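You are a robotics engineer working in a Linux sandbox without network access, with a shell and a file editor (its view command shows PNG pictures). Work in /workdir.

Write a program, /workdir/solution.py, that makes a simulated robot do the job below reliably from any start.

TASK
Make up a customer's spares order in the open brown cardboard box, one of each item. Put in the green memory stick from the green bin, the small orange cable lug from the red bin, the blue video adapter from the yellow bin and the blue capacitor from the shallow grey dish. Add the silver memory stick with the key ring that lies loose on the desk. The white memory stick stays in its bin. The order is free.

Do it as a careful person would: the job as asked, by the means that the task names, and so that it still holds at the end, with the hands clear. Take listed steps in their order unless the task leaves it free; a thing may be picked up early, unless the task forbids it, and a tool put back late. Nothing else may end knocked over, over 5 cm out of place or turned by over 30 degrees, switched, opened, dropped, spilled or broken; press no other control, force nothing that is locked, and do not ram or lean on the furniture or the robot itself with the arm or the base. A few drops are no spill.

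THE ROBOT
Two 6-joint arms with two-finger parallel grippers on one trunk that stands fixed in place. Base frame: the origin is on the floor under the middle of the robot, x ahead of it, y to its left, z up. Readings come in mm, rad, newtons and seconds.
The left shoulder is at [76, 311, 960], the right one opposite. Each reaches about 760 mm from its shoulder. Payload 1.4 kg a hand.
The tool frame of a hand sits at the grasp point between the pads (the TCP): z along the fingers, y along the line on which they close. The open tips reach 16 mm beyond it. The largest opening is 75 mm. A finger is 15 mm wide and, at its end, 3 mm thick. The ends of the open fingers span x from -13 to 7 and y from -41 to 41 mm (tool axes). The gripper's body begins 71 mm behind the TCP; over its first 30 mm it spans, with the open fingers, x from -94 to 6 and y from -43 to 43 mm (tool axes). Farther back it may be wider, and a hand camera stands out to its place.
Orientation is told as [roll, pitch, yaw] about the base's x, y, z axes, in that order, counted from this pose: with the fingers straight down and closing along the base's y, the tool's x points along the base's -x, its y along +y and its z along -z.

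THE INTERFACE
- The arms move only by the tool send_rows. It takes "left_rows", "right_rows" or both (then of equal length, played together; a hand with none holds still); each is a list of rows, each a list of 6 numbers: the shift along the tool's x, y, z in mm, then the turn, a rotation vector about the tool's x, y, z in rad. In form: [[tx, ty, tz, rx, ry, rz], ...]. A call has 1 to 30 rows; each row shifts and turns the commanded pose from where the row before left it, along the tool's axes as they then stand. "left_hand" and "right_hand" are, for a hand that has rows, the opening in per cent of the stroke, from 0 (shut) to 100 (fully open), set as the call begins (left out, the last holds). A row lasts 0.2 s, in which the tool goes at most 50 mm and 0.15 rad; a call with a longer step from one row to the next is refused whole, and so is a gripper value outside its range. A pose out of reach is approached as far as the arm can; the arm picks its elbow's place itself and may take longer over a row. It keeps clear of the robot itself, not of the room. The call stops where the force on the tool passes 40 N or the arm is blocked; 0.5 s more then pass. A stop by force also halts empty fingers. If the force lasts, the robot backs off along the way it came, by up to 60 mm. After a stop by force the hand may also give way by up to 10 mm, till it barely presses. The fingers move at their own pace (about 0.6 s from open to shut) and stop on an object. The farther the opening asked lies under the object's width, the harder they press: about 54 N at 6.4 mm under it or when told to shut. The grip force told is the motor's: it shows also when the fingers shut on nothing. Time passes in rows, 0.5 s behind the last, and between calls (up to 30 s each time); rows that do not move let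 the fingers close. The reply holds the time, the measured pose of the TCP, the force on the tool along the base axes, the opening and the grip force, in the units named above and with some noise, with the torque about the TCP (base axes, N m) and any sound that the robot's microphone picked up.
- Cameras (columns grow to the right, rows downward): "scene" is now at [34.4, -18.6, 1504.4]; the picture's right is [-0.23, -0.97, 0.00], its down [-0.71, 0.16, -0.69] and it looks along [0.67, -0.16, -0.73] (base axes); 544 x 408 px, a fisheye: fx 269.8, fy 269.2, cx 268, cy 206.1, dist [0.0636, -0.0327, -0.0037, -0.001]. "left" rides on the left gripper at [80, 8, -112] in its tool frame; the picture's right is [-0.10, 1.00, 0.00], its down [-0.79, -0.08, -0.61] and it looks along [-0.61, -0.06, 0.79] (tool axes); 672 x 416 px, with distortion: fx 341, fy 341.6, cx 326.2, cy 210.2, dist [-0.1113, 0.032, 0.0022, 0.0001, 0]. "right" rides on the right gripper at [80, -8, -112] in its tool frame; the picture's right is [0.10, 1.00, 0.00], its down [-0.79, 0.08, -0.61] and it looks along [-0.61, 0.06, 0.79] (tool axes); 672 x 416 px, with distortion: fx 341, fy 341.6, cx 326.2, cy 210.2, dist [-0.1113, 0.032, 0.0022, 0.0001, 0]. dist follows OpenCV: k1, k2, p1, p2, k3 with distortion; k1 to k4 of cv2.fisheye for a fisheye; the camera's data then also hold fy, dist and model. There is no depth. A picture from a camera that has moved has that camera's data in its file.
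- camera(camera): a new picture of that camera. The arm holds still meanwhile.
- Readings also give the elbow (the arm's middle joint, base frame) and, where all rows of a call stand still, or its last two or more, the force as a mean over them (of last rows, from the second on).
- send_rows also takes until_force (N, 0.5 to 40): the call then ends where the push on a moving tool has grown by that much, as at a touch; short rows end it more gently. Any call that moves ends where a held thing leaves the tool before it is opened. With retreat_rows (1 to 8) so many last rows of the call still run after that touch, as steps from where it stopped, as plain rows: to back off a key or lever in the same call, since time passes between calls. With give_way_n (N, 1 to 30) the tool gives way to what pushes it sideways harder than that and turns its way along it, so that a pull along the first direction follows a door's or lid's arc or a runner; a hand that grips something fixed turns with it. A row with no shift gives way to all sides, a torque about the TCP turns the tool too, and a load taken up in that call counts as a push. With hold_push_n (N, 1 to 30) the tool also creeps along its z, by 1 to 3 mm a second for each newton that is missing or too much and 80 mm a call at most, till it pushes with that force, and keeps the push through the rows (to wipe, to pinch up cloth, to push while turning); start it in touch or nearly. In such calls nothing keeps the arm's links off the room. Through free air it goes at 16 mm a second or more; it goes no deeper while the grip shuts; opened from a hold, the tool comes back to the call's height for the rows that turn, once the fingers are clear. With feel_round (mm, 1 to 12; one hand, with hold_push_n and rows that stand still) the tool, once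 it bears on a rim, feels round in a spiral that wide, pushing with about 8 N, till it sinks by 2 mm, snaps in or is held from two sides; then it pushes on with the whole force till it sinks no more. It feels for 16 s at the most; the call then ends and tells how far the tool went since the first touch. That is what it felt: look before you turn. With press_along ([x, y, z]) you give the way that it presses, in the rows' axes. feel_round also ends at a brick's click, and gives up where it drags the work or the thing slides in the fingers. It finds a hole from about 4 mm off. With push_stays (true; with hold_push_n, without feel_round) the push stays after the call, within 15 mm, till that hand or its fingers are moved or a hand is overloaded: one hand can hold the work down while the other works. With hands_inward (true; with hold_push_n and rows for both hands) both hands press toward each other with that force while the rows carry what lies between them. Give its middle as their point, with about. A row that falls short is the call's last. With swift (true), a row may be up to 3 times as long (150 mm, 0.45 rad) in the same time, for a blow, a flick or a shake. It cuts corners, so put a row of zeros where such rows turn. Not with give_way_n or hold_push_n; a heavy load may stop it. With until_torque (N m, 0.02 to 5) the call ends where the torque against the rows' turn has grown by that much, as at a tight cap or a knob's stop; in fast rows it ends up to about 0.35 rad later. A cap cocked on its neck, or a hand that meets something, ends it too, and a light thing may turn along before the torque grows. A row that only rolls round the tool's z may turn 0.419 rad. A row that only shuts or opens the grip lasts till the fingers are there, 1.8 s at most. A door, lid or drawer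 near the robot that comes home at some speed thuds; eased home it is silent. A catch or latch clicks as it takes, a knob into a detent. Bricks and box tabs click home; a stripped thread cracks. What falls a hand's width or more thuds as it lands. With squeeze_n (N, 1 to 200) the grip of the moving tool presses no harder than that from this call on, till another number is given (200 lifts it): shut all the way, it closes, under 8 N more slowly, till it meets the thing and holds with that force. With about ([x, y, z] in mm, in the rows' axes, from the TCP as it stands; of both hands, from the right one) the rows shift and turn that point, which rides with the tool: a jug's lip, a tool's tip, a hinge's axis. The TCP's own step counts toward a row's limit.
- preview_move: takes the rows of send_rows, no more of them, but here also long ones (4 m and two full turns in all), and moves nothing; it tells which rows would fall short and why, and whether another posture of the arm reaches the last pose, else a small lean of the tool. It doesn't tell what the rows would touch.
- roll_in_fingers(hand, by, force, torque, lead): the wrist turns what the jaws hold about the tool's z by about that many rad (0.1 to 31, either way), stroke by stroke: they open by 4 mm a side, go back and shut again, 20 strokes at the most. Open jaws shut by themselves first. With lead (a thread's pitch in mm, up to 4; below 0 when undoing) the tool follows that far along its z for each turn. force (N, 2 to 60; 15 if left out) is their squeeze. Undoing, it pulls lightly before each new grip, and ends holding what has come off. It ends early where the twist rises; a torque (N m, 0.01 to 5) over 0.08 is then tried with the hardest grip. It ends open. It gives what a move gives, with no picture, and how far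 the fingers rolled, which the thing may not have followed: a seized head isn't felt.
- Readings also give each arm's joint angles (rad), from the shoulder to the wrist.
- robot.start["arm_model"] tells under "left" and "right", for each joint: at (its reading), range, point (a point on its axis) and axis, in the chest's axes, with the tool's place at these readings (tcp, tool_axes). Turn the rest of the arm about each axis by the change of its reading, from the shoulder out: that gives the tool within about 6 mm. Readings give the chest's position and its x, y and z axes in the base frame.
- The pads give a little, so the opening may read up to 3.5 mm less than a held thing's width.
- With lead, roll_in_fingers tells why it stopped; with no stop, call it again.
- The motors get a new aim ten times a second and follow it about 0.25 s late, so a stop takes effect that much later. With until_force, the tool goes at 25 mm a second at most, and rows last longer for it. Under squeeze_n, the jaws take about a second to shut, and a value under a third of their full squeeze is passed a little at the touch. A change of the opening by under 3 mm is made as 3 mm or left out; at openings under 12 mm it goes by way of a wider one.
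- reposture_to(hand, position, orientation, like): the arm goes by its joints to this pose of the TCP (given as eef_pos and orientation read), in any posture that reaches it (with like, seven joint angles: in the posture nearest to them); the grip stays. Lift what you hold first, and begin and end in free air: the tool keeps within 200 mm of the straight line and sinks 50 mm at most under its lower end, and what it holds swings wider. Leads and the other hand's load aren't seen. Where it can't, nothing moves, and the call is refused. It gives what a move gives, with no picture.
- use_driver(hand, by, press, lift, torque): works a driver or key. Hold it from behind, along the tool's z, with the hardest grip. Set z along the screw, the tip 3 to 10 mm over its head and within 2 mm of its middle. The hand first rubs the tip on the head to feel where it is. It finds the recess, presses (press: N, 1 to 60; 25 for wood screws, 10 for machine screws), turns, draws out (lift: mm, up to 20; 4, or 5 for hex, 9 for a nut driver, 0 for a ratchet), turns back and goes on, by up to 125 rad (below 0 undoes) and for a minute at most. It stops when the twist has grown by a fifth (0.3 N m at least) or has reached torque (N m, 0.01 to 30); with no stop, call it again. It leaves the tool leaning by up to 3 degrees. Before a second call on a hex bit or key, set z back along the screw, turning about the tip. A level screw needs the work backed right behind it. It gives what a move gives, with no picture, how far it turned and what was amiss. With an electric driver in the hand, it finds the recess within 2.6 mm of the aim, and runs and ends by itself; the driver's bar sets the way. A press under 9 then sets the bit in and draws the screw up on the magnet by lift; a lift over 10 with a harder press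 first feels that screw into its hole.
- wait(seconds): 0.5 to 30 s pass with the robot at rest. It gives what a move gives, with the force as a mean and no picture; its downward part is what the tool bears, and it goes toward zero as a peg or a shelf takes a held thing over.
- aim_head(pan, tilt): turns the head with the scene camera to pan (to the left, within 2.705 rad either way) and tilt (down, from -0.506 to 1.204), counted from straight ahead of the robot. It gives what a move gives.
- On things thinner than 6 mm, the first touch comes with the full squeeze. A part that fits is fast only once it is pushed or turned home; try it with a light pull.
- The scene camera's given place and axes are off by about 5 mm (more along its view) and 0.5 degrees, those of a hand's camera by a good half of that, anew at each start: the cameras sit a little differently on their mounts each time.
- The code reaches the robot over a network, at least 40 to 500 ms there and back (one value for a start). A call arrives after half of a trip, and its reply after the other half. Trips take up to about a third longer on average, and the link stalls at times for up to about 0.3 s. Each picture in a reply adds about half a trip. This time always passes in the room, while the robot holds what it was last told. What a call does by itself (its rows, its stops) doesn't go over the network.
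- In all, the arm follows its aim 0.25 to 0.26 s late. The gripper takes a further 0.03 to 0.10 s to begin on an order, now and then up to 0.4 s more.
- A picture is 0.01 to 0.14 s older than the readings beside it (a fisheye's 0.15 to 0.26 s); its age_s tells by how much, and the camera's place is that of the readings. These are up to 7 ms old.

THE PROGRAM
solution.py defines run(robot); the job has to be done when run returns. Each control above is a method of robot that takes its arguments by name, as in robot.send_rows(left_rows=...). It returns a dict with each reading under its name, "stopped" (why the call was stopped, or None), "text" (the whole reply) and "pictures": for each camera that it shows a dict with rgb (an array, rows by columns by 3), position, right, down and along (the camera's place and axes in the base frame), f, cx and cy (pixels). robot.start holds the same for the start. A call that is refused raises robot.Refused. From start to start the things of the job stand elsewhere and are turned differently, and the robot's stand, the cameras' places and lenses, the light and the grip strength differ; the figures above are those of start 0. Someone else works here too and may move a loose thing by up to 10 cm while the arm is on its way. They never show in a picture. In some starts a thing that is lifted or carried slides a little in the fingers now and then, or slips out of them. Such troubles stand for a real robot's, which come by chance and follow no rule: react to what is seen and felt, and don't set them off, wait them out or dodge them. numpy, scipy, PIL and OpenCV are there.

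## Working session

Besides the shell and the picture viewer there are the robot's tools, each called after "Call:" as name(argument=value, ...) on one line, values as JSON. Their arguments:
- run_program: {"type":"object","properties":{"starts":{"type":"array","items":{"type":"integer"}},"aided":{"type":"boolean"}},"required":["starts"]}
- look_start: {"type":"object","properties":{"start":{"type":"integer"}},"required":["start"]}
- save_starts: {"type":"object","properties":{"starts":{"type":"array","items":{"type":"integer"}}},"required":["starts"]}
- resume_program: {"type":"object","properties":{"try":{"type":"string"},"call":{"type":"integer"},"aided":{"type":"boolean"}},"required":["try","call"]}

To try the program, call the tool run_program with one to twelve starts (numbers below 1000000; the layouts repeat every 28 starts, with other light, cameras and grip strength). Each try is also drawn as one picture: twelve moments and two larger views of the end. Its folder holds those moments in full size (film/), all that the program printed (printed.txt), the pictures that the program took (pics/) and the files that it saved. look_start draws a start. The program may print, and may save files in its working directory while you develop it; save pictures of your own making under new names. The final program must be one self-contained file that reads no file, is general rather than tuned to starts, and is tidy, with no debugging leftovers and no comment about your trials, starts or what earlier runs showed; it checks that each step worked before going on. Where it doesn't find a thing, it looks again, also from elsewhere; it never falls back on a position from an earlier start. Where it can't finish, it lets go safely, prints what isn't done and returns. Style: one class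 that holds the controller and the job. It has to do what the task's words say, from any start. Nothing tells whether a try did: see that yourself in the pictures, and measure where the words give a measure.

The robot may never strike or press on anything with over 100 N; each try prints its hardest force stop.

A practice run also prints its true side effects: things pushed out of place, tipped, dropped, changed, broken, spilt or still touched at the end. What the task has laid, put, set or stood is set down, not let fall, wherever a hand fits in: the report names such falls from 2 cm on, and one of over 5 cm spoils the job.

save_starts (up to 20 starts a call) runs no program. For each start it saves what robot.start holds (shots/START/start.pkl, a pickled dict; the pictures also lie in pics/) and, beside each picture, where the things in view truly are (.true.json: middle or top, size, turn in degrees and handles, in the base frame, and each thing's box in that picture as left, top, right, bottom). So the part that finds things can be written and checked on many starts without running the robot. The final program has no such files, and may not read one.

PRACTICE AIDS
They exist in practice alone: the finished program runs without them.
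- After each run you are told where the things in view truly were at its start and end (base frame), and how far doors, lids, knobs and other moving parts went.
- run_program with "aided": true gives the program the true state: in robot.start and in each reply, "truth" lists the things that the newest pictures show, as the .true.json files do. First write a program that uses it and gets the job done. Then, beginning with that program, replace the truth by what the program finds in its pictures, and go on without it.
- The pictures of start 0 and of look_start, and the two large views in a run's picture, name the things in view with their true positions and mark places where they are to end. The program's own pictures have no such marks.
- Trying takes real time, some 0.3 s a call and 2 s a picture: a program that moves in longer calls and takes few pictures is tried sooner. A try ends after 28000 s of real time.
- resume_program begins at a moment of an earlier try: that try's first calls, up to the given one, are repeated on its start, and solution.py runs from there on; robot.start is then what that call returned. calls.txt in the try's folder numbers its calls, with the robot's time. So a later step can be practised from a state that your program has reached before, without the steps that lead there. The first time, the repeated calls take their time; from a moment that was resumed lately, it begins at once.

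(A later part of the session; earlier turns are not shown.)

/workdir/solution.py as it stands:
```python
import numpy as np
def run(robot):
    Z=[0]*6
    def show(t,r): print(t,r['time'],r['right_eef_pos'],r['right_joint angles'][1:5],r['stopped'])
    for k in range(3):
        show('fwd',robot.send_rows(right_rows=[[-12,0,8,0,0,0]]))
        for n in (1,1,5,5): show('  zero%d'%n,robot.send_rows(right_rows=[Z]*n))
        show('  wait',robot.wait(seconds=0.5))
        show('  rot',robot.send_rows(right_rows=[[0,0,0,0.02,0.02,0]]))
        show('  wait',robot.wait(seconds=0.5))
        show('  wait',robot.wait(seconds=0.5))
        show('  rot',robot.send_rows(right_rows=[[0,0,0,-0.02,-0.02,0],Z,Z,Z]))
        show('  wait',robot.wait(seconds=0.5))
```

```bash
cd /workdir && cat src/c_cam.py
```

```text
# ----------------------------------------------------------------- cameras

def make_view(picture):
    axes = np.array([picture["right"], picture["down"], picture["along"]], float).T
    rgb = np.asarray(picture["rgb"], np.float32) / 255
    return {
        "eye": np.array(picture["position"], float),
        "axes": Rotation.from_matrix(axes).as_matrix(),
        "focal": np.array([picture["f"], picture.get("fy", picture["f"])]),
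        "centre": np.array([picture["cx"], picture["cy"]]),
        "dist": np.r_[picture.get("dist", []), np.zeros(5)],
        "fisheye": picture.get("model") == "fisheye",
        "rgb": cv2.GaussianBlur(rgb, (0, 0), 0.7),
        "hidden": np.zeros(rgb.shape[:2], np.uint8),
    }


def carried(view, position, axes):
    """The view taken along by a rigid motion."""
    return dict(view, eye=axes @ view["eye"] + position, axes=axes @ view["axes"])


def project(view, points):
    seen = (np.asarray(points, float) - view["eye"]) @ view["axes"]
    flat = seen[..., :2] / np.maximum(seen[..., 2:], 1.0)
    r2, k = (flat ** 2).sum(-1, keepdims=True) + 1e-12, view["dist"]
    if view["fisheye"]:
        angle = np.arctan(np.sqrt(r2))
        flat = flat * angle * np.polyval([k[3], k[2], k[1], k[0], 1], angle ** 2) / np.sqrt(r2)
    else:
        skew, r2 = np.array([k[3], k[2]]), np.minimum(r2, 2.5)
        flat = flat * (np.polyval([k[4], k[1], k[0], 1], r2) + 2 * (flat @ skew)[..., None]) + r2 * skew
    return flat * view["focal"] + view["centre"]


def sample(image, pixels, order=1, outside=0.0):
    return map_coordinates(image, [pixels[..., 1], pixels[..., 0]], order=order, cval=outside)


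def hue_saturation_value(rgb):
    return cv2.split(cv2.cvtColor(rgb, cv2.COLOR_RGB2HSV))


def gripper_mask(mount, gap):
    """The pixels that the gripper covers in its own camera (mount: the view in tool axes)."""
    knee = [(8, 0, -18), (8, 8, -18), (-30, 0, -18)]
    tip = [(7, 0, 16), (7, 3, 16), (-7, 0, 16)]
    root = [(8, 24, -54), (8, 27, -68), (8, 0, -68), (-65, 0, -68), (-30, 25, -100)]
    parts = [(np.array(knee + end) + [0, gap / 2, 0]) * [1, side, 1] for end in (tip, root) for side in (-1, 1)]
    parts.append(list(itertools.product((8, -90), (-gap / 2 - 25, 0, gap / 2 + 25), (-66, -76))))
    mask = np.zeros_like(mount["hidden"])
    for part in parts:
        cv2.fillConvexPoly(mask, cv2.convexHull(np.int32(project(mount, part))), 1)
    return cv2.dilate(mask, np.ones((9, 9), np.uint8))


def finger_votes(mount, gap):
    """How well each possible mounting error lays the fingers' edges on the picture's."""
    smooth = cv2.GaussianBlur(np.sqrt(mount["rgb"]), (0, 0), 1.0)
    slope = np.sqrt((cv2.Sobel(smooth, -1, 1, 0) ** 2 + cv2.Sobel(smooth, -1, 0, 1) ** 2).sum(2))
    edge = np.vstack([np.linspace(*line) for line in FINGER_EDGES]) + [0, gap / 2, 0]
    edges = np.vstack([edge, edge * [1, -1, 1]])
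    return sample(np.minimum(16 * slope, 8), project(mount, edges + MOUNT_ERRORS[:, None])).mean(1)


# -------------------------------------------------------------- containers

def bin_colours(view):
    """For each container, how far each pixel has its colour (0 to 1)."""
    hue, saturation, value = hue_saturation_value(view["rgb"])
    hue = wrapped(hue, 360)
    pixels = project(view, level_grid([580, 0, DESK], (220, 480), 8.0))
    bare = (sample(view["hidden"], pixels, 0, 1) == 0) & (sample(saturation, pixels) < 0.35)
    desk = np.percentile(sample(value, pixels[bare]), 35) if bare.sum() > 60 else 0.25

    def band(low, high, soft, least):
        return ramp(hue, low - soft, low) * ramp(hue, high + soft, high) \
            * ramp(saturation, least - 0.11, least) * ramp(value, 0.06, 0.14)

    return {
        "green": band(105, 158, 15, 0.40),
        "red": band(-15, 13, 6, 0.48),
        "yellow": band(24, 54, 7, 0.69),
        "box": band(19, 42, 6, 0.36) * ramp(saturation, 0.75, 0.67),
        "dish": ramp(saturation, 0.23, 0.16) * ramp(value / min(desk, 0.3), 1.2, 1.7),
    }


def behind_bins(eye, points, bins):
    """Which points the containers hide from the eye; one may see into them from above."""
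    hidden = np.zeros(points.shape[:-1], bool)
    for name, place in bins.items():
        length, width, height = BINS[name]
        start, end = into_bin(place, eye), into_bin(place, points)
        ray = end - start + 1e-9
        near = (np.array([-length / 2 - 1, -width / 2 - 1, 0]) - start) / ray
        far = (np.array([length / 2 + 1, width / 2 + 1, height + 1]) - start) / ray
        enters, leaves = np.minimum(near, far).max(-1), np.maximum(near, far).min(-1)
        inner = np.array([length, width]) / 2 - WALL
        through_top = (np.abs(start + enters[..., None] * ray)[..., :2] < inner).all(-1)
        within = (np.abs(end[..., :2]) < inner).all(-1)
        hidden |= (enters < leaves) & (enters < 1) & (leaves > 0) & ~(through_top & within)
    return hidden


def outline(view, name, bins):
    """A container's outline: points in its own axes, their pixels and the outward normals there."""
    place, middle = bins[name], np.array([0, 0, BINS[name][2] / 2])
    half = np.array(BINS[name]) / 2 - 0.4
    eye = into_bin(place, view["eye"]) - middle
    points, along = [], []
    for axis, first, second in itertools.product(range(3), (-1, 1), (-1, 1)):
        i, j = (axis + 1) % 3, (axis + 2) % 3
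        if (first * eye[i] > half[i]) != (second * eye[j] > half[j]):
            for t in np.arange(4 - half[axis], half[axis] - 3.9, 6.0):
                points.append(np.roll([t, first * half[i], second * half[j]], axis) + middle)
                along.append(np.eye(3)[axis])
    points, along = np.array(points), np.array(along)
    world = from_bin(place, points)
    rays = world - view["eye"]
    pixels = project(view, world)
    shown = (rays @ view["axes"][:, 2] > 0.45 * np.linalg.norm(rays, axis=1)) \
        & (sample(view["hidden"], pixels, 0, 1) == 0) \
        & ~behind_bins(view["eye"], world, {other: bins[other] for other in bins if other != name})
    normals = (project(view, from_bin(place, points + along)) - pixels)[:, ::-1] * [1, -1]
    inward = project(view, from_bin(place, 0.99 * points + 0.01 * middle)) - pixels
    normals *= -np.sign((normals * inward).sum(1, keepdims=True)) / (np.linalg.norm(normals, axis=1)[:, None] + 1e-9)
    return points[shown], pixels[shown], normals[shown]


def find_edges(view, colour, pixels, normals, reach):
    """Where along each normal the container's colour ends, and how clearly."""
    span = max(3, int(0.6 * reach))
    offsets = np.arange(-reach - span, reach + span + 1.0)
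    lines = pixels[:, None] + offsets[:, None] * normals[:, None]
    unseen = sample(view["hidden"], lines, 0, 1) > 0
    total = np.cumsum(np.where(unseen, 0, 2 * sample(colour, lines) - 1), 1) / span
    steps, rows = np.arange(span + 1, len(offsets) - span), np.arange(len(pixels))
    inner, outer = total[:, steps - 1] - total[:, steps - 1 - span], total[:, steps] - total[:, steps + span]
    score = np.minimum(inner, outer) / 2 + (inner + outer) / 4
    best = np.argmax(score * (1 - 0.3 * (offsets[steps] / reach) ** 2), 1)
    weight = ramp(score[rows, best], 0.3, 0.8) * (best > 0) * (best < len(steps) - 1)
    window = steps[best, None] + np.arange(-2, 3)
    profile = np.stack([sample(view["rgb"][..., channel], lines) for channel in range(3)], -1)
    slope = np.linalg.norm(np.gradient(profile, axis=1), axis=2)[rows[:, None], window] ** 3 + 1e-12
    return (slope * offsets[window]).sum(1) / slope.sum(1), weight * ~unseen[rows[:, None], window].any(1)


def fit_bins(view, bins, pivot, doubt, reaches, first=np.zeros(6)):
    """Shift and turn the view about the pivot, and each container, till the outlines match.

    doubt is the covariance of that shift and turn and of each container's place,
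    reaches are the search widths (px) of the rounds, first is the first guess.
    """
    colours, scale, unit = bin_colours(view), np.linalg.cholesky(doubt), np.eye(len(doubt))
    free = np.r_[np.linalg.solve(scale[:6, :6], first), np.zeros(len(doubt) - 6)]

    def state(free):
        change = scale @ free
        spin = rotation(change[3:6])
        return (carried(view, pivot + change[:3] - spin @ pivot, spin),
                {name: bins[name] + moved for name, moved in zip(bins, change[6:].reshape(-1, 3))})

    def misses(free):
        moved, places = state(free)
        return np.concatenate([((project(moved, from_bin(places[name], points)) - pixels) * normals).sum(1)
                               for name, (points, pixels, normals, _) in edges.items()])

    for reach in reaches:
        moved, places = state(free)
        edges = {}
        for name in bins:
            points, pixels, normals = outline(moved, name, places)
            offset, weight = find_edges(view, colours[name], pixels, normals, reach)
            edges[name] = (points, pixels + offset[:, None] * normals, normals, weight)
        weights = np.concatenate([edge[3] for edge in edges.values()])
        start, miss = free, misses(free)
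        jacobian = np.array([misses(free + 1e-3 * step) - miss for step in unit]).T * 1e3
        for spread in np.geomspace(reach, max(0.7, reach / 8), 8):
            rest = miss + jacobian @ (free - start)
            trust = weights / (1 + (rest / spread) ** 2) ** 2 / (3 * spread) ** 2
            normal = jacobian.T @ (trust[:, None] * jacobian) + unit
            free = free - np.linalg.solve(normal, jacobian.T @ (trust * rest) + free)
    matched = np.split((np.abs(misses(free)) < 1.5) & (weights > 0),
                       np.cumsum([len(edge[0]) for edge in edges.values()])[:-1])
    moved, places = state(free)
    return {
        "view": moved,
        "bins": places,
        "change": scale @ free,
        "doubt": scale @ np.linalg.inv(normal) @ scale.T,
        "matched": {name: (int(hits.sum()), len(hits)) for name, hits in zip(bins, matched)},
        "count": int(sum(hits.sum() for hits in matched)),
        "shown": len(weights),
        "share": sum(hits.sum() for hits in matched) / max(1, len(weights)),
    }


def best_fit(view, bins, pivot, doubt):
    """Fit a hand picture, searching as widely as the doubt asks and from more guesses if it matches badly."""
    spreads = np.sqrt(np.diag(doubt))
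    reach = np.clip(view["focal"][0] * 2.5 * (spreads[3:6].max() + spreads.max() / 400), 12, 50)
    reaches = np.geomspace(reach, 4, 4 + int(reach / 15)).astype(int)
    fit = fit_bins(view, bins, pivot, doubt, reaches)
    for axis, side in itertools.product(view["axes"].T, (-1.5, 1.5)):
        if fit["share"] > 0.7 or fit["shown"] < 40 or spreads[3:6].max() < 0.02:
            break
        first = side * doubt[:6, 3:6] @ axis / np.sqrt(axis @ doubt[3:6, 3:6] @ axis)
        fit = max(fit, fit_bins(view, bins, pivot, doubt, reaches, first), key=lambda option: option["count"])
    return fit


def astray(fit):
    """The containers that are well in view and yet don't match."""
    return [name for name, (hits, shown) in fit["matched"].items() if shown > 20 and hits < 0.6 * shown]


def level_grid(middle, half, cell):
    """World points of a level patch about the middle; rows run along y, columns along x."""
    x, y = np.meshgrid(np.arange(-half[0], half[0], cell), np.arange(-half[1], half[1], cell))
    return np.stack([x, y, np.zeros_like(x)], -1) + middle


def find_bins(view):
    """Place (x, y, turn) of each container that the head camera's picture shows."""
    colours, bins, cell = bin_colours(view), {}, 5.0
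    for name, (length, width, height) in BINS.items():
        grid = level_grid([560, 0, DESK + height / 2], (360, 720), cell)
        colour = sample(colours[name], project(view, grid))
        guesses = []
        for angle in np.radians(np.arange(-90, 90, 15)):
            beyond = beyond_wall(name, [0, 0, angle], level_grid([0, 0, 0], (200, 200), cell))
            inside, ring = beyond < -4, (beyond > height / 3) & (beyond < height / 3 + 25)
            score = cv2.filter2D(colour, -1, np.float32(inside / inside.sum() - ring / ring.sum()))
            best = np.unravel_index(score.argmax(), score.shape)
            guesses.append((score[best], *grid[best][:2], angle))
        score, *place = max(guesses)
        if score > 0.3:
            bins[name] = np.array(place)
    if not bins:
        return bins
    spreads = np.r_[np.repeat([1.0, 0.002], 3), np.tile([20, 20, 0.2], len(bins))]
    fit = fit_bins(view, bins, view["eye"], np.diag(spreads ** 2), (10, 7, 5, 4))
    return {name: place for name, place in fit["bins"].items()
            if fit["matched"][name][0] > 0.45 * fit["matched"][name][1]}
```

```bash
cd /workdir && cat src/e_plan.py
```

```text
# ---------------------------------------------------------------- planning

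def placed(points, position, axes):
    return points @ axes.swapaxes(-1, -2) + position[..., None, :]


def is_oblong(thing):
    return thing["size"][0] > thing["size"][1] + 4


def differs(thing, before):
    turned = abs(wrapped(thing["angle"] - before["angle"], np.pi)) * is_oblong(thing)
    return np.linalg.norm(thing["at"] - before["at"]) > 12 or turned > 0.25


def tcp_over(part, axes, height):
    """Where the TCP is when a part of the fingers stands on the origin with its lowest so many mm."""
    points = part @ axes.swapaxes(-1, -2)
    lowest = points[..., 2].min(-1, keepdims=True)
    low = points[..., 2] - lowest < height
    middle = (points * low[..., None]).sum(-2) / low.sum(-1)[..., None]
    return -np.concatenate([middle[..., :2], lowest], -1)


def ways_up(arm, position, axes, points, bins, things, limits="usable"):
    """For each low pose the best straight way up (per mm of height), and the room that it leaves.

    An arm near its full stretch moves jerkily, so that counts as little room too.
    """
    room, ways = np.full(len(position), -np.inf), np.tile(UP, (len(position), 1))
    joints, miss = inverse(arm, position, axes, limits=limits)
    index = np.flatnonzero(miss < 1)
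    if not len(index):
        return ways, room
    position, axes, joints = position[index], axes[index], joints[index]
    body = placed(points, position, axes)
    above_desk = body[:, points[:, 2] < -60, 2].min(1) - DESK - WALL
    least = np.min([clearance(body, bins, things), above_desk, 55 * (joints[:, 2] - STRAIGHT_ELBOW) - 16], 0)
    height = np.maximum(TRAVEL_HEIGHT - body[..., 2].min(1), 0)[:, None]
    backward = -axes[..., 2] / np.maximum(-axes[:, 2:, 2], 0.5) * [1, 1, 0]
    inward = -heading(bearing(arm, position))
    for rank, (back, lean) in enumerate(((0.7, 0), (0.7, 0.25), (0, 0), (0, 0.3))):
        way = UP + back * backward + lean * inward
        free = np.min([least] + [clearance(body + (share * height * way)[:, None], bins, things)
                                 for share in (0.15, 0.3, 0.5, 0.7)], 0) - 0.3 * rank
        free[inverse(arm, position + height * way, axes, joints, limits)[1] > 1] = -np.inf
        better = free > room[index]
        room[index[better]], ways[index[better]] = free[better], way[better]
    return ways, room


def plan_look(arm, target, distance, swing=0.0):
    """A pose at travel height or more from which the hand's camera sees the target."""
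    yaw, tilt, slant = combinations(np.radians(np.arange(-90, 91, 15)), np.radians(np.arange(0, 51, 10)),
                                    np.radians([18, 26, 34]))
    axes = hand_axes(bearing(arm, target) + yaw, tilt)
    sight = applied(axes, np.stack([-np.sin(slant), 0 * slant, np.cos(slant)], -1))
    position = target - distance * sight - axes @ [80, 0, -112]
    lowest = placed(hand_points(STROKE), position, axes)[..., 2].min(1)
    position -= sight * (np.maximum(TRAVEL_HEIGHT - lowest, 0) / -sight[:, 2])[:, None]
    cost = np.arccos(-sight[:, 2]) + 0.5 * tilt + 0.3 * np.abs(yaw - swing) + np.abs(slant - np.radians(24)) \
        + inverse(arm, position, axes)[1]
    return position[cost.argmin()], axes[cost.argmin()]


def grasps(arm, thing, bins, others, style):
    """Every grasp of one style, with the fingertips on the floor, as arrays."""
    length, width, height = thing["size"]
    slides = np.unique(np.array([-1, 0, 1]) * THINGS[thing["name"]][2])
    skews = np.arange(-16, 17, 8) if is_oblong(thing) else np.arange(-75, 91, 15)
    across, span, spare, skews, slides, shifts = {
        "wide": (0, width, 28, skews, slides, [0]),
        "narrow": (0, width, 16, skews, slides, [-3, 0, 3]),
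        "lengthwise": (np.pi / 2, length, 20, [0], [0], [-4, 0, 4]),
    }[style]
    sense, skew, slide, shift, tilt = combinations([0, np.pi], np.radians(skews), slides, shifts, TILTS)
    yaw, skew = thing["angle"] + across + sense + skew, skew * is_oblong(thing)
    axes = hand_axes(yaw, tilt)
    position = thing["at"] + slide[:, None] * heading(yaw) + shift[:, None] * axes[..., 1] \
        + tcp_over(FINGER_FACE, axes, height)
    # A tall thing can be gripped above a low rim.
    walls = {name: place for name, place in bins.items() if BINS[name][2] - WALL > height - 14}
    way, room = ways_up(arm, position, axes, hand_points(span + spare), walls, others)
    score = np.minimum(room, 18) - 12 * np.abs(tilt) - 0.2 * np.abs(slide) - np.abs(shift) - 22 * np.abs(skew) \
        - np.abs(wrapped(yaw - bearing(arm, position)))
    same = np.ones(len(yaw))
    return {"position": position, "axes": axes, "way": way, "room": room, "score": score, "tilt": tilt,
            "skew": skew, "span": span * same, "gap": (span + spare) * same}


def plan_grasp(arm, thing, bins, others, seat, least_room=5):
    """The best grasp, or None. Its tilt has to suit the seat too, to set the thing down level."""
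    for style in ("wide", "narrow", "lengthwise")[:3 if thing["name"] in ("adapter", "green stick") else 2]:
        options, chosen = grasps(arm, thing, bins, others, style), []
        for tilt in np.unique(options["tilt"][options["room"] > least_room]):
            best = np.argmax(np.where((options["room"] > least_room) & (options["tilt"] == tilt),
                                      options["score"], -np.inf))
            grasp = dict({key: values[best] for key, values in options.items()}, thing=thing)
            release = plan_release(arm, load_of(grasp), bins, others, seat, coarse=True)
            chosen.append(dict(grasp, score=grasp["score"] + (release["score"] if release else -40)))
        if chosen:
            return max(chosen, key=lambda grasp: grasp["score"])
    return None


def follow(move, thing):
    """The same move on a thing that is now seen a little differently."""
    old = move["thing"]
    spin = turn(wrapped(thing["angle"] - old["angle"], np.pi) * ("stroke" not in move and is_oblong(thing)))
    return dict(move, thing=thing, axes=spin @ move["axes"],
                position=thing["at"] + spin @ (move["position"] - old["at"]))


def load_of(grasp):
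    """What the hand holds once the fingers have shut: the thing lies squarely between them."""
    thing, axes = grasp["thing"], grasp["axes"]
    at = thing["at"] + axes[:, 1] * ((grasp["position"] - thing["at"]) @ axes[:, 1]) * [1, 1, 0]
    thing = dict(thing, at=at, angle=thing["angle"] + grasp["skew"])
    return dict(grasp, thing=thing, points=(footprint(thing) - grasp["position"]) @ axes)


def plan_release(arm, load, bins, others, seat, coarse=False):
    """The best pose that sets the load on the box's floor near the seat, or None."""
    half, step = np.array(BINS["box"][:2]) / 2 - 30, 20 if coarse else 12
    most = 14 if load["thing"]["name"] == "capacitor" else 30
    x, y, yaw, pitch = combinations(np.arange(-half[0], half[0], step), np.arange(-half[1], half[1], step),
                                    np.radians(np.arange(-90, 91, 30 if coarse else 20)),
                                    np.radians(most * np.array([0, 0.5] if coarse else [0, -0.5, 0.25, 0.5, 0.75, 1])))
    spot = from_bin(bins["box"], np.stack([x, y, np.full(len(x), WALL)], -1))
    axes = hand_axes(bearing(arm, spot) + yaw, load["tilt"] + pitch)
    points, tips = (placed(part, np.zeros_like(spot), axes) for part in (load["points"], FINGER_END))
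    # A cord that hangs low swivels in the fingers; it is the body that has to come down.
    solid = points[:, np.linalg.norm(load["points"] - [0, 0, TIP], axis=1) < 40]
    position = spot - points.mean(1) * [1, 1, 0] - np.minimum(solid.min(1), tips.min(1)) * UP
    points += position[:, None]
    apart = -beyond_wall("box", bins["box"], points).max(1) - WALL
    for other in others:
        between = KDTree(footprint(other)[:, :2]).query(points[..., :2], distance_upper_bound=2 * AMPLE)[0]
        apart = np.minimum(apart, between.min(1) - 5)
    score = 0.5 * np.minimum(apart, 20) - 0.8 * np.degrees(np.abs(pitch)) * 15 / most - 2 * np.abs(yaw) \
        - 0.15 * np.linalg.norm(spot - seat, axis=1)
    gap = min(STROKE, load["span"] + 12)
    hand = np.vstack([hand_points(gap), load["points"]])
    index = np.flatnonzero(apart > 5)
    index, best = index[np.argsort(-score[index])], None
    for batch in np.array_split(index, len(index) // 200 + 1):
        if not len(batch) or best and best["score"] > score[batch[0]] + 16:
            break
        ways, room = ways_up(arm, position[batch], axes[batch], hand, bins, others)
        total = np.where(room > 5, score[batch] + np.minimum(room, 16), -np.inf)
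        i = total.argmax()
        if total[i] > (best["score"] if best else -np.inf):
            best = {"position": position[batch[i]], "axes": axes[batch[i]], "way": ways[i], "gap": gap,
                    "score": total[i], "tilt": load["tilt"] + pitch[batch[i]], "room": room[i]}
    return best


def released(load, position, axes):
    """The thing as it lies after the hand has let go of it at this pose."""
    thing, spin = load["thing"], axes @ load["axes"].T
    at, along = position + spin @ (thing["at"] - load["position"]), spin @ heading(thing["angle"])
    return dict(thing, at=np.r_[at[:2], DESK + WALL], angle=np.arctan2(along[1], along[0]))


def better_places(arm, thing, bins, others):
    """Shifts that would take a thing to where it can be gripped in many ways, with their worth."""
    lengths = [18, 30] if bin_at(bins, thing["at"]) else [30, 60, 90, 120, 150]
    length, direction = combinations(lengths, np.arange(16) * np.pi / 8)
    shifts, shape = length[:, None] * heading(direction), footprint(thing)
    room = np.min([clearance(shape + share * shifts[:, None], bins, others) for share in np.linspace(0.1, 1, 10)], 0)
    shifts = shifts[room > min(15, clearance(shape, bins, others) - 1)]
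    index, sense, skew, tilt = combinations(range(len(shifts)), [0, np.pi], np.radians([-20, 0, 20]), TILTS[1::2])
    axes = hand_axes(thing["angle"] + sense + skew, tilt)
    position = thing["at"] + shifts[index] + tcp_over(FINGER_FACE, axes, thing["size"][2])
    room = ways_up(arm, position, axes, hand_points(thing["size"][1] + 28), bins, others)[1]
    worth = np.bincount(index, ramp(room, 0, 15), len(shifts))
    return shifts[worth > 0], (np.log(0.1 + worth) - np.linalg.norm(shifts, axis=1) / 300)[worth > 0]


def plan_drag(arm, thing, bins, others):
    """The shut fingers press on a thing that can't be gripped, and slide it to a better place. Or None."""
    shifts, worth = better_places(arm, thing, bins, others)
    choice, yaw, tilt, spin, easing = combinations(
        np.argsort(-worth)[:12], np.radians(np.arange(-90, 91, 22.5)), np.radians([0, 15, 25, 35, 45, 55, 62]),
        np.radians([0, -90, 90]), np.radians([0, 12, 24]))
    score, path, points = worth[choice] - np.abs(tilt - 0.3) - easing - 0.2 * np.abs(yaw), [], hand_points(0)
    top = thing["at"] + thing["size"][2] * UP
    for share in np.linspace(0, 1, 4):
        axes = hand_axes(bearing(arm, top) + yaw, tilt - share * easing, spin)
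        position = top + share * shifts[choice] + tcp_over(FINGER_END, axes, 1.0)
        index = np.flatnonzero(np.isfinite(score))
        if not len(index):
            return None
        room = ways_up(arm, position[index], axes[index], points, bins, others)[1]
        score[index] += np.where(room > 3, 0.03 * np.minimum(room, 15), -np.inf)
        path.append((position, axes))
    if not np.isfinite(score).any():
        return None
    (start, axes), *stroke = [(position[score.argmax()], axes[score.argmax()]) for position, axes in path]
    return {"position": start, "axes": axes, "way": ways_up(arm, start[None], axes[None], points, bins, others)[0][0],
            "gap": 0, "thing": thing, "stroke": [(position - start, axes) for position, axes in stroke],
            "info": (shifts[choice[score.argmax()]], np.degrees([yaw, tilt, spin, easing])[:, score.argmax()])}
```

```bash
cd /workdir && cat src/f_job.py; cat dev/build.sh dev/wrap.py dev/truth.py
```

```text
# ----------------------------------------------------------------- the job

class SparesOrder:
    """Controls both arms and does the job. A step that goes wrong raises RuntimeError."""

    def __init__(self, robot):
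        self.robot, self.reading = robot, robot.start
        self.arms = {hand: make_arm(robot.start, hand) for hand in HANDS}
        self.aims = {hand: self.read_pose(hand) for hand in HANDS}
        self.mounts = {hand: carried(make_view(robot.start["pictures"][hand]), -axes.T @ position, axes.T)
                       for hand, (position, axes) in self.aims.items()}
        self.doubt = block_diag(*(self.arms[hand]["doubt"] for hand in HANDS))
        self.bins, self.things, self.packed = {}, {}, set()
        self.load = None

    # -- readings

    def read_pose(self, hand):
        axes = Rotation.from_euler("xyz", self.reading[hand + "_orientation"]).as_matrix() @ DOWNWARD
        return np.array(self.reading[hand + "_eef_pos"], float), axes

    def joints(self, hand):
        return np.array(self.reading[hand + "_joint angles"])[JOINTS]

    def pose(self, hand):
        return forward(self.arms[hand], self.joints(hand))[:2]

    def gap(self, hand):
        return self.reading[hand + "_finger_gap"]

    def others(self, name):
        return [thing for other, thing in self.things.items() if other != name]

    # -- motion

    def send(self, hand, poses, step=40.0, gap=None, **options):
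        """Lead the arm's aim through these poses, given as the robot reads them."""
        position, axes = self.aims[hand]
        rows = []
        for goal, goal_axes in poses:
            shift, spin = goal - position, rotation_vector(axes.T @ goal_axes)
            count = 1 + int(max(np.linalg.norm(shift) / step, np.linalg.norm(spin) / 0.14))
            for _ in range(count):
                rows.append(np.r_[axes.T @ shift / count, spin / count].tolist())
                axes = axes @ rotation(spin / count)
            position = goal
        if gap is not None:
            options[hand + "_hand"] = float(np.clip(100 * gap / STROKE, 0, 100))
        for first in range(0, len(rows), 30):
            self.reading = self.robot.send_rows(**{hand + "_rows": rows[first:first + 30]}, **options)
            if self.reading["stopped"]:
                self.aims[hand] = self.read_pose(hand)
                raise RuntimeError(f"the {hand} arm stopped: {self.reading['stopped']}")
        self.aims[hand] = position, axes

    def aims_for(self, hand, poses):
        """The aims that bring the tool to these true poses, if the arm trails its aim as it does now."""
        arm, joints = self.arms[hand], self.joints(hand)
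        (aim, aim_axes), (now, now_axes) = self.aims[hand], self.read_pose(hand)
        for position, axes in poses:
            joints = inverse(arm, position, axes, joints, "range")[0]
            goal, goal_axes, _ = forward(arm, joints, as_read=True)
            yield goal + aim - now, goal_axes @ now_axes.T @ aim_axes

    def go(self, hand, position, axes, within=8.0, step=25.0):
        """Straight to a true pose, nudging the aim till the soft arm is there."""
        goal = position
        for _ in range(4):
            self.send(hand, self.aims_for(hand, [(goal, axes)]), step)
            miss = self.pose(hand)[0] - position
            if np.linalg.norm(miss[:2]) < within and abs(miss[2]) < within + 4:
                return
            goal = position + np.clip(miss[2], -3, 3) * UP

    def set_gap(self, hand, gap):
        self.send(hand, [self.aims[hand]] * 3, gap=gap, squeeze_n=SQUEEZE)

    def body(self, hand):
        points = hand_points(self.gap(hand))
        return np.vstack([points, self.load["points"]]) if self.load else points

    def rise(self, hand):
        """Up to travel height by the way that leaves most room."""
        position, axes = self.pose(hand)
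        height = TRAVEL_HEIGHT - placed(self.body(hand), position, axes)[:, 2].min()
        if height > 12:
            ways, room = ways_up(self.arms[hand], position[None], axes[None], self.body(hand), self.bins, (), "range")
            way = ways[0] if np.isfinite(room[0]) else UP - 0.4 * heading(bearing(self.arms[hand], position))
            self.go(hand, position + height * way, axes)

    def travel(self, hand, position, axes, gap=None):
        """To a pose in free air: up first, then by the joints' own way without sinking."""
        self.rise(hand)
        arm, start = self.arms[hand], self.joints(hand)
        end = inverse(arm, position, axes, limits="range")[0]
        path = np.linspace(start, end, 2 + int(np.abs(end - start).max() / 0.09))[1:]
        lowest = placed(self.body(hand), *forward(arm, path)[:2])[..., 2].min(1)
        places, tools, _ = forward(arm, path, as_read=True)
        self.send(hand, zip(places + np.outer(np.maximum(TRAVEL_HEIGHT - lowest, 0), UP), tools), gap=gap)

    def park(self, hand):
        """Out to the side, clear of the job and of the head camera's view."""
        arm = self.arms[hand]
        place = arm["points"][0] * [1, 1, 0] + [215, np.sign(arm["points"][0, 1]) * 140, DESK + 260]
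        if np.linalg.norm(self.pose(hand)[0] - place) > 50:
            self.travel(hand, place, DOWNWARD)

    def touch_down(self, hand, position, axes):
        """Lower the hand till something stops it. Returns how far over the pose that is."""
        height = np.inf
        for _ in range(4):
            goal = np.r_[position[:2], min(position[2], height) - PRESS]
            self.send(hand, self.aims_for(hand, [(goal, axes)]), step=6.0)
            before, height = height, self.pose(hand)[0][2]
            if before - height < 1:
                break
        return height - position[2]

    def ease(self, hand):
        """Stop pressing, so that moving fingers don't drag what they stand on."""
        self.send(hand, [self.read_pose(hand)], step=6.0)

    # -- seeing

    def survey(self):
        """Find the containers with the head camera."""
        for hand in HANDS:
            self.park(hand)
        found = {}
        for pan, tilt in ((0.1, 0.95), (-0.2, 1.05), (0.4, 0.8)):
            self.reading = self.robot.aim_head(pan=pan, tilt=tilt)
            self.reading = self.robot.wait(seconds=0.5)
            view = make_view(self.robot.camera(camera="scene")["pictures"]["scene"])
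            found = {**find_bins(view), **found}
            if len(found) == len(BINS):
                break
        if "box" not in found:
            raise RuntimeError("the box wasn't found")
        self.bins, count = found, len(found)
        shared = np.tile(np.diag([8.0, 8.0, 0.008]) ** 2, (count, count))
        self.doubt = block_diag(self.doubt[:30, :30], shared + np.diag(np.tile([5.0, 5.0, 0.02], count) ** 2))
        return view

    def look(self, hand):
        """A hand picture, placed by the containers' outlines, from which the error model learns."""
        arm, gap, joints = self.arms[hand], self.gap(hand), self.joints(hand)
        view = make_view(self.robot.camera(camera=hand)["pictures"][hand])
        mount = dict(self.mounts[hand], rgb=view["rgb"])
        if gap > 30 and not self.load:
            arm["votes"] += finger_votes(mount, gap)
            arm["tips"] = MOUNT_ERRORS[np.argsort(arm["votes"])[-4:]].mean(0)
        view["hidden"] = gripper_mask(carried(mount, -arm["tips"], np.eye(3)), gap)
        (position, axes, _), (read, read_axes, _) = forward(arm, joints), forward(arm, joints, as_read=True)
        spin = axes @ read_axes.T
        view = carried(view, position - axes @ arm["tips"] - spin @ read, spin)

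        first, count = 15 * HANDS.index(hand), 3 * len(self.bins)
        moved = min(1.0, np.abs(joints - arm["last look"]).max() / 0.8)
        arm["last look"] = joints
        drift = np.r_[np.zeros(30), np.tile([0.5, 0.5, 0.003], len(self.bins))]
        drift[first + 6:first + 12] = np.repeat([0.6 + 2 * moved, 0.003 + 0.009 * moved], 3)
        self.doubt += np.diag(drift ** 2)
        effect = np.zeros((6 + count, 30 + count))
        effect[:6, first:first + 15], effect[6:, 30:] = error_effect(arm, joints), np.eye(count)
        fit = best_fit(view, self.bins, position, effect @ self.doubt @ effect.T)
        if astray(fit):
            nudges = np.concatenate([np.array([10, 10, 0.08]) * (name in astray(fit)) for name in self.bins])
            wider = self.doubt + np.diag(np.r_[np.zeros(30), nudges] ** 2)
            second = best_fit(view, self.bins, position, effect @ wider @ effect.T)
            if second["count"] > fit["count"] + 8:
                fit, self.doubt = second, wider
        doubt = effect @ self.doubt @ effect.T
        self.note("fit", hand, fit)
        if fit["count"] < 12 or fit["share"] < 0.4:
            return view
        gain = self.doubt @ effect.T @ np.linalg.inv(doubt)
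        change = gain @ fit["change"]
        self.doubt -= gain @ (doubt - fit["doubt"]) @ gain.T
        self.bins = fit["bins"]
        for i, side in enumerate(HANDS):
            self.arms[side]["error"] += change[15 * i:15 * i + 15]
        return fit["view"]

    def note(self, *what):
        pass

    def look_at(self, hand, target, distance=230.0, swing=0.0):
        self.travel(hand, *plan_look(self.arms[hand], target, distance, swing), gap=None if self.load else STROKE)
        return self.look(hand)

    def calibrate(self, hand):
        """Look at the nearest containers from three sides, to learn how the arm reads wrong."""
        arm = self.arms[hand]
        if np.isfinite(arm["last look"]).all():
            return
        places = np.array([np.r_[place[:2], DESK] for name, place in self.bins.items() if name != "dish"])
        target = places[np.linalg.norm(places - arm["points"][0], axis=1).argmin()]
        for distance, swing in ((340, 0.0), (300, -1.0), (300, 1.0)):
            self.look_at(hand, target, distance, swing)

    def spot(self, view, name, near=None, reach=130.0):
        """Seek a thing in a view, round where it was last known. True if it is there."""
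        thing = find_thing(view, name, self.things[name]["at"] if near is None else near, reach, self.bins)
        self.note("spot", name, thing, view)
        if thing:
            self.things[name] = thing
        return bool(thing)

    # -- handling

    def approach(self, hand, name, move):
        """Bring the hand down to just over a planned move, correcting by pictures. None if the thing has moved."""
        height = TRAVEL_HEIGHT - placed(hand_points(0), move["position"], move["axes"])[:, 2].min()
        self.travel(hand, move["position"] + height * move["way"], move["axes"], gap=move["gap"])
        planned = move["thing"]
        for rise, within in ((None, None), (55, 4.0), (planned["size"][2] + 16, 2.5)):
            if rise:
                self.go(hand, move["position"] + rise * move["way"], move["axes"], within)
            seen = self.spot(self.look(hand), name, reach=60)
            if differs(self.things[name], planned):
                return None
            move = follow(move, self.things[name])
        return move

    def rake(self, hand, move):
        position, axes = move["position"], move["axes"]
        self.touch_down(hand, position, axes)
        stroke = [(position + axes @ shift, axes @ spin) for shift, spin in move["stroke"][1:]]
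        self.send(hand, self.aims_for(hand, stroke), step=8.0)
        self.rise(hand)

    def pick(self, hand, name):
        """Take a thing up, first drawing it nearer if it can't be gripped where it lies."""
        arm, seat = self.arms[hand], self.seat(name)
        for _ in range(6):
            self.find(hand, name)
            thing, others = self.things[name], self.others(name)
            move = plan_grasp(arm, thing, self.bins, others, seat) or plan_rake(arm, thing, self.bins, others)
            self.note("plan", name, move)
            if not move:
                raise RuntimeError(f"the {name} can't be gripped where it lies")
            move = self.approach(hand, name, move)
            if move and "stroke" in move:
                self.rake(hand, move)
                self.things[name] = dict(thing, at=move["end"])
            elif move:
                return self.grip(hand, move)
        raise RuntimeError(f"the {name} doesn't come within reach")

    def grip(self, hand, grasp):
        name, width = grasp["thing"]["name"], grasp["thing"]["size"][1]
        above = self.touch_down(hand, grasp["position"], grasp["axes"])
        self.note("down", name, above, grasp)
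        self.ease(hand)
        if above > 5:
            raise RuntimeError(f"the fingers came down on something beside the {name}")
        self.set_gap(hand, 0)
        self.reading = self.robot.wait(seconds=0.6)
        self.note("shut", name, self.gap(hand))
        if not width - 6 < self.gap(hand) < width + 5:
            self.set_gap(hand, grasp["gap"])
            raise RuntimeError(f"the fingers missed the {name}")
        self.load = load_of(grasp)
        self.go(hand, grasp["position"] + 35 * grasp["way"], grasp["axes"], within=20, step=12.0)
        self.rise(hand)

    def put(self, hand):
        """Set the load down in the box."""
        name = self.load["thing"]["name"]
        move = plan_release(self.arms[hand], self.load, self.bins, self.others(name), self.seat(name))
        self.note("plan release", name, move)
        if not move:
            raise RuntimeError(f"no place in the box can be reached with the {name}")
        position, axes, way = move["position"], move["axes"], move["way"]
        height = TRAVEL_HEIGHT - placed(self.body(hand), position, axes)[:, 2].min()
        self.travel(hand, position + height * way, axes)
        for rise, within in ((65, 4.0), (18, 3.0)):
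            box = self.bins["box"]
            self.look(hand)
            position = from_bin(self.bins["box"], into_bin(box, position))
            self.go(hand, position + rise * way, axes, within, step=15.0)
        above = self.touch_down(hand, position, axes)
        self.note("set down", name, above, self.gap(hand))
        self.ease(hand)
        self.things[name], self.load = released(self.load, *self.pose(hand)), None
        self.set_gap(hand, move["gap"])
        self.go(hand, position + 35 * way, axes, within=20, step=10.0)
        self.rise(hand)
        self.spot(self.look(hand), name, reach=50)

    def seat(self, name):
        return np.r_[self.bins["box"][:2], DESK + WALL] + ORDER[name]

    def find(self, hand, name):
        for swing in (0.0, 1.0, -1.0):
            view = self.look_at(hand, self.things[name]["at"], swing=swing)
            if self.spot(view, name):
                if name == "green stick":
                    self.spot(view, "white stick")
                return
        raise RuntimeError(f"the {name} wasn't found")

    def run(self):
        view = self.survey()
        for name, (home, size) in THINGS.items():
            at = np.r_[self.bins[home][:2], DESK + WALL] if home else np.array([650, -150, DESK])
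            self.things[name] = {"name": name, "at": at, "angle": 0.0, "size": size, "cord side": -1}
        self.spot(view, "key stick", reach=400)
        for name in ORDER:
            hand = min(HANDS, key=lambda side: np.linalg.norm(self.things[name]["at"] - self.arms[side]["points"][0]))
            for _ in range(3):
                try:
                    self.park(HANDS[1 - HANDS.index(hand)])
                    self.calibrate(hand)
                    if not self.load:
                        self.pick(hand, name)
                    self.put(hand)
                    break
                except RuntimeError as setback:
                    self.note("setback", str(setback))
                    if self.load and self.gap(hand) < 3:
                        self.load = None
                        self.things[name]["at"] = np.r_[self.pose(hand)[0][:2], DESK]
        for hand in HANDS:
            self.park(hand)


def run(robot):
    SparesOrder(robot).run()
#!/bin/sh
# usage: build.sh truth|see|final
cd /workdir
if [ "$1" = final ]; then cat src/[a-z]_*.py > solution.py; exit; fi
[ "$1" = truth ] && T=True || T=False
cat src/[a-z]_*.py dev/truth.py dev/wrap.py | sed "s/__USE_TRUTH__/$T/" > solution.py
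python3 -c "import ast;ast.parse(open('solution.py').read())"


# ---- development harness
import pickle, time, traceback
USE_TRUTH = __USE_TRUTH__
LOG = []
class Proxy:
    def __init__(s, robot):
        s.r, s.start, s.Refused, s.truth, s.n = robot, robot.start, robot.Refused, {}, 0
        LOG.append(('start', {}, robot.start)); s.t = 0
    def __getattr__(s, name):
        def call(**k):
            r = getattr(s.r, name)(**k); s.n += 1
            s.t = r.get('time', s.t)
            if 'truth' in r: merge_truth(s.truth, r['truth'])
            LOG.append((name, k, r)); return r
        return call
def slim(x):
    if isinstance(x, dict): return {k: slim(v) for k, v in x.items() if k not in ('rgb', 'hidden')}
    if isinstance(x, (list, tuple)): return type(x)(slim(v) for v in x)
    return x
def run(robot):
    global find_thing
    P = Proxy(robot); out = open('notes.txt', 'w'); t0 = time.process_time()
    np.set_printoptions(precision=1, suppress=True, linewidth=220)
    def to_mine(thing, bins):
        B = [t for t in P.truth.values() if t['name'] in TRUE_NAMES.values()]
        if not B: return thing
        t = min(B, key=lambda t: np.linalg.norm(np.array(t['centre']) - thing['at']))
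        k = [k for k, v in TRUE_NAMES.items() if v == t['name']][0]
        a = wrapped(np.radians(t['yaw']), np.pi)
        return dict(thing, at=from_bin(bins[k], into_bin([*t['centre'][:2], a], thing['at'])), angle=thing['angle'] - a + bins[k][2])
    def truth_thing(view, name, near, reach, bins):
        t = true_things(P.truth).get(name)
        return to_mine(t, bins) if t else None
    if USE_TRUTH: find_thing = truth_thing
    class Job(SparesOrder):
        def say(s, *a): print(P.n, 't%.0f' % P.t, *a, file=out, flush=True)
        def note(s, kind, *a):
            LOG.append(('note', kind, slim(a) + (dict(s.bins), {h: s.arms[h]['tips'] for h in HANDS})))
            if kind == 'fit':
                f = a[1]; s.say('fit', a[0], f['count'], '%.2f' % f['share'], f['change'][:3], np.degrees(f['change'][3:6]), 'tips', s.arms[a[0]]['tips'], {k: v for k, v in f['matched'].items() if v[1] > 15 and v[0] < .6 * v[1]})
            elif kind == 'spot':
                t = truth_thing(None, a[0], None, None, s.bins); f = a[1]
                s.say('spot', a[0], f and (f['at'], int(np.degrees(f['angle']))), 'err', t and f and (f['at'] - t['at'], int(np.degrees(wrapped(f['angle'] - t['angle'], np.pi)))))
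            elif kind.startswith('plan'):
                m = a[1]; s.say(kind, a[0], m and {k: (np.round(np.degrees(v)) if k in ('tilt', 'skew') else np.round(v, 1) if k != 'info' else v) for k, v in m.items() if k in ('position', 'tilt', 'skew', 'gap', 'score', 'room', 'fall', 'info')})
            elif kind == 'down': s.say('down', a[0], '%.1f' % a[1])
            else:
                s.say(kind, *a)
                if kind == 'setback': print(P.n, *a)
        def go(s, hand, position, axes, *a, **k):
            n = P.n; super().go(hand, position, axes, *a, **k); p, R = s.pose(hand)
            s.say('   go', P.n - n, 'z%.0f' % position[2], p - position, np.degrees(rotation_vector(R @ axes.T)), 'lag', s.read_pose(hand)[0] - s.aims[hand][0], s.reading[hand + '_force'], s.gap(hand))
        def touch_down(s, hand, position, axes):
            r = super().touch_down(hand, position, axes); p, R = s.pose(hand)
            s.say('   touch', p - position, 'lag', s.read_pose(hand)[0] - s.aims[hand][0], s.reading[hand + '_force']); return r
    try: Job(P).run()
    except Exception: traceback.print_exc(file=out); print(traceback.format_exc()[-600:])
    finally:
        print('calls', P.n, 'time %.0f' % P.t, 'cpu %.0f' % (time.process_time() - t0))
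        pickle.dump(LOG, open('log.pkl', 'wb'))
TRUE_NAMES = {'box':'shipping box','green':'passed bin','red':'failed bin','yellow':'untested bin','dish':'parts dish'}
def merge_truth(known, truth):
    for t in truth:
        if t['name'] == 'shipping box' and 'white home' not in known: known['white home'] = {'name': 'home', 'centre': np.array(t['centre'][:2]) + [-30, 277]}
    sticks = [t for t in truth if t['name'] == 'memory stick']
    for t in truth:
        if 'yaw' in t and t['name'] != 'memory stick': known[t['name']] = t
    if 'white home' in known:
        home = known['white']['centre'][:2] if 'white' in known else known['white home']['centre']
        sticks.sort(key=lambda t: np.linalg.norm(np.array(t['centre'][:2]) - home))
        if len(sticks) == 2: known['white'], known['green'] = sticks
        elif sticks: known['white' if np.linalg.norm(np.array(sticks[0]['centre'][:2]) - home) < 15 else 'green'] = sticks[0]
    return known
def true_things(truth):
    known = truth if isinstance(truth, dict) else merge_truth({}, truth)
    out={}
    for name,key,a,off in (('key stick','keyring memory stick',90,(32,12)),('adapter','video adapter',90,(0,0)),('capacitor','capacitor',0,(0,0)),('lug','cable lug',0,(0,0)),('green stick','green',-90,(0,0)),('white stick','white',-90,(0,0))):
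        if key in known:
            t=known[key]; angle=np.radians(t['yaw']+a)
            at=np.array([t['centre'][0],t['centre'][1],t['foot_top_z'][0]],float)+turn(angle)@[off[0],off[1],0]
            out[name]={'name':name,'at':at,'angle':angle,'size':THINGS[name][1],'cord side':-1}
    return out
```

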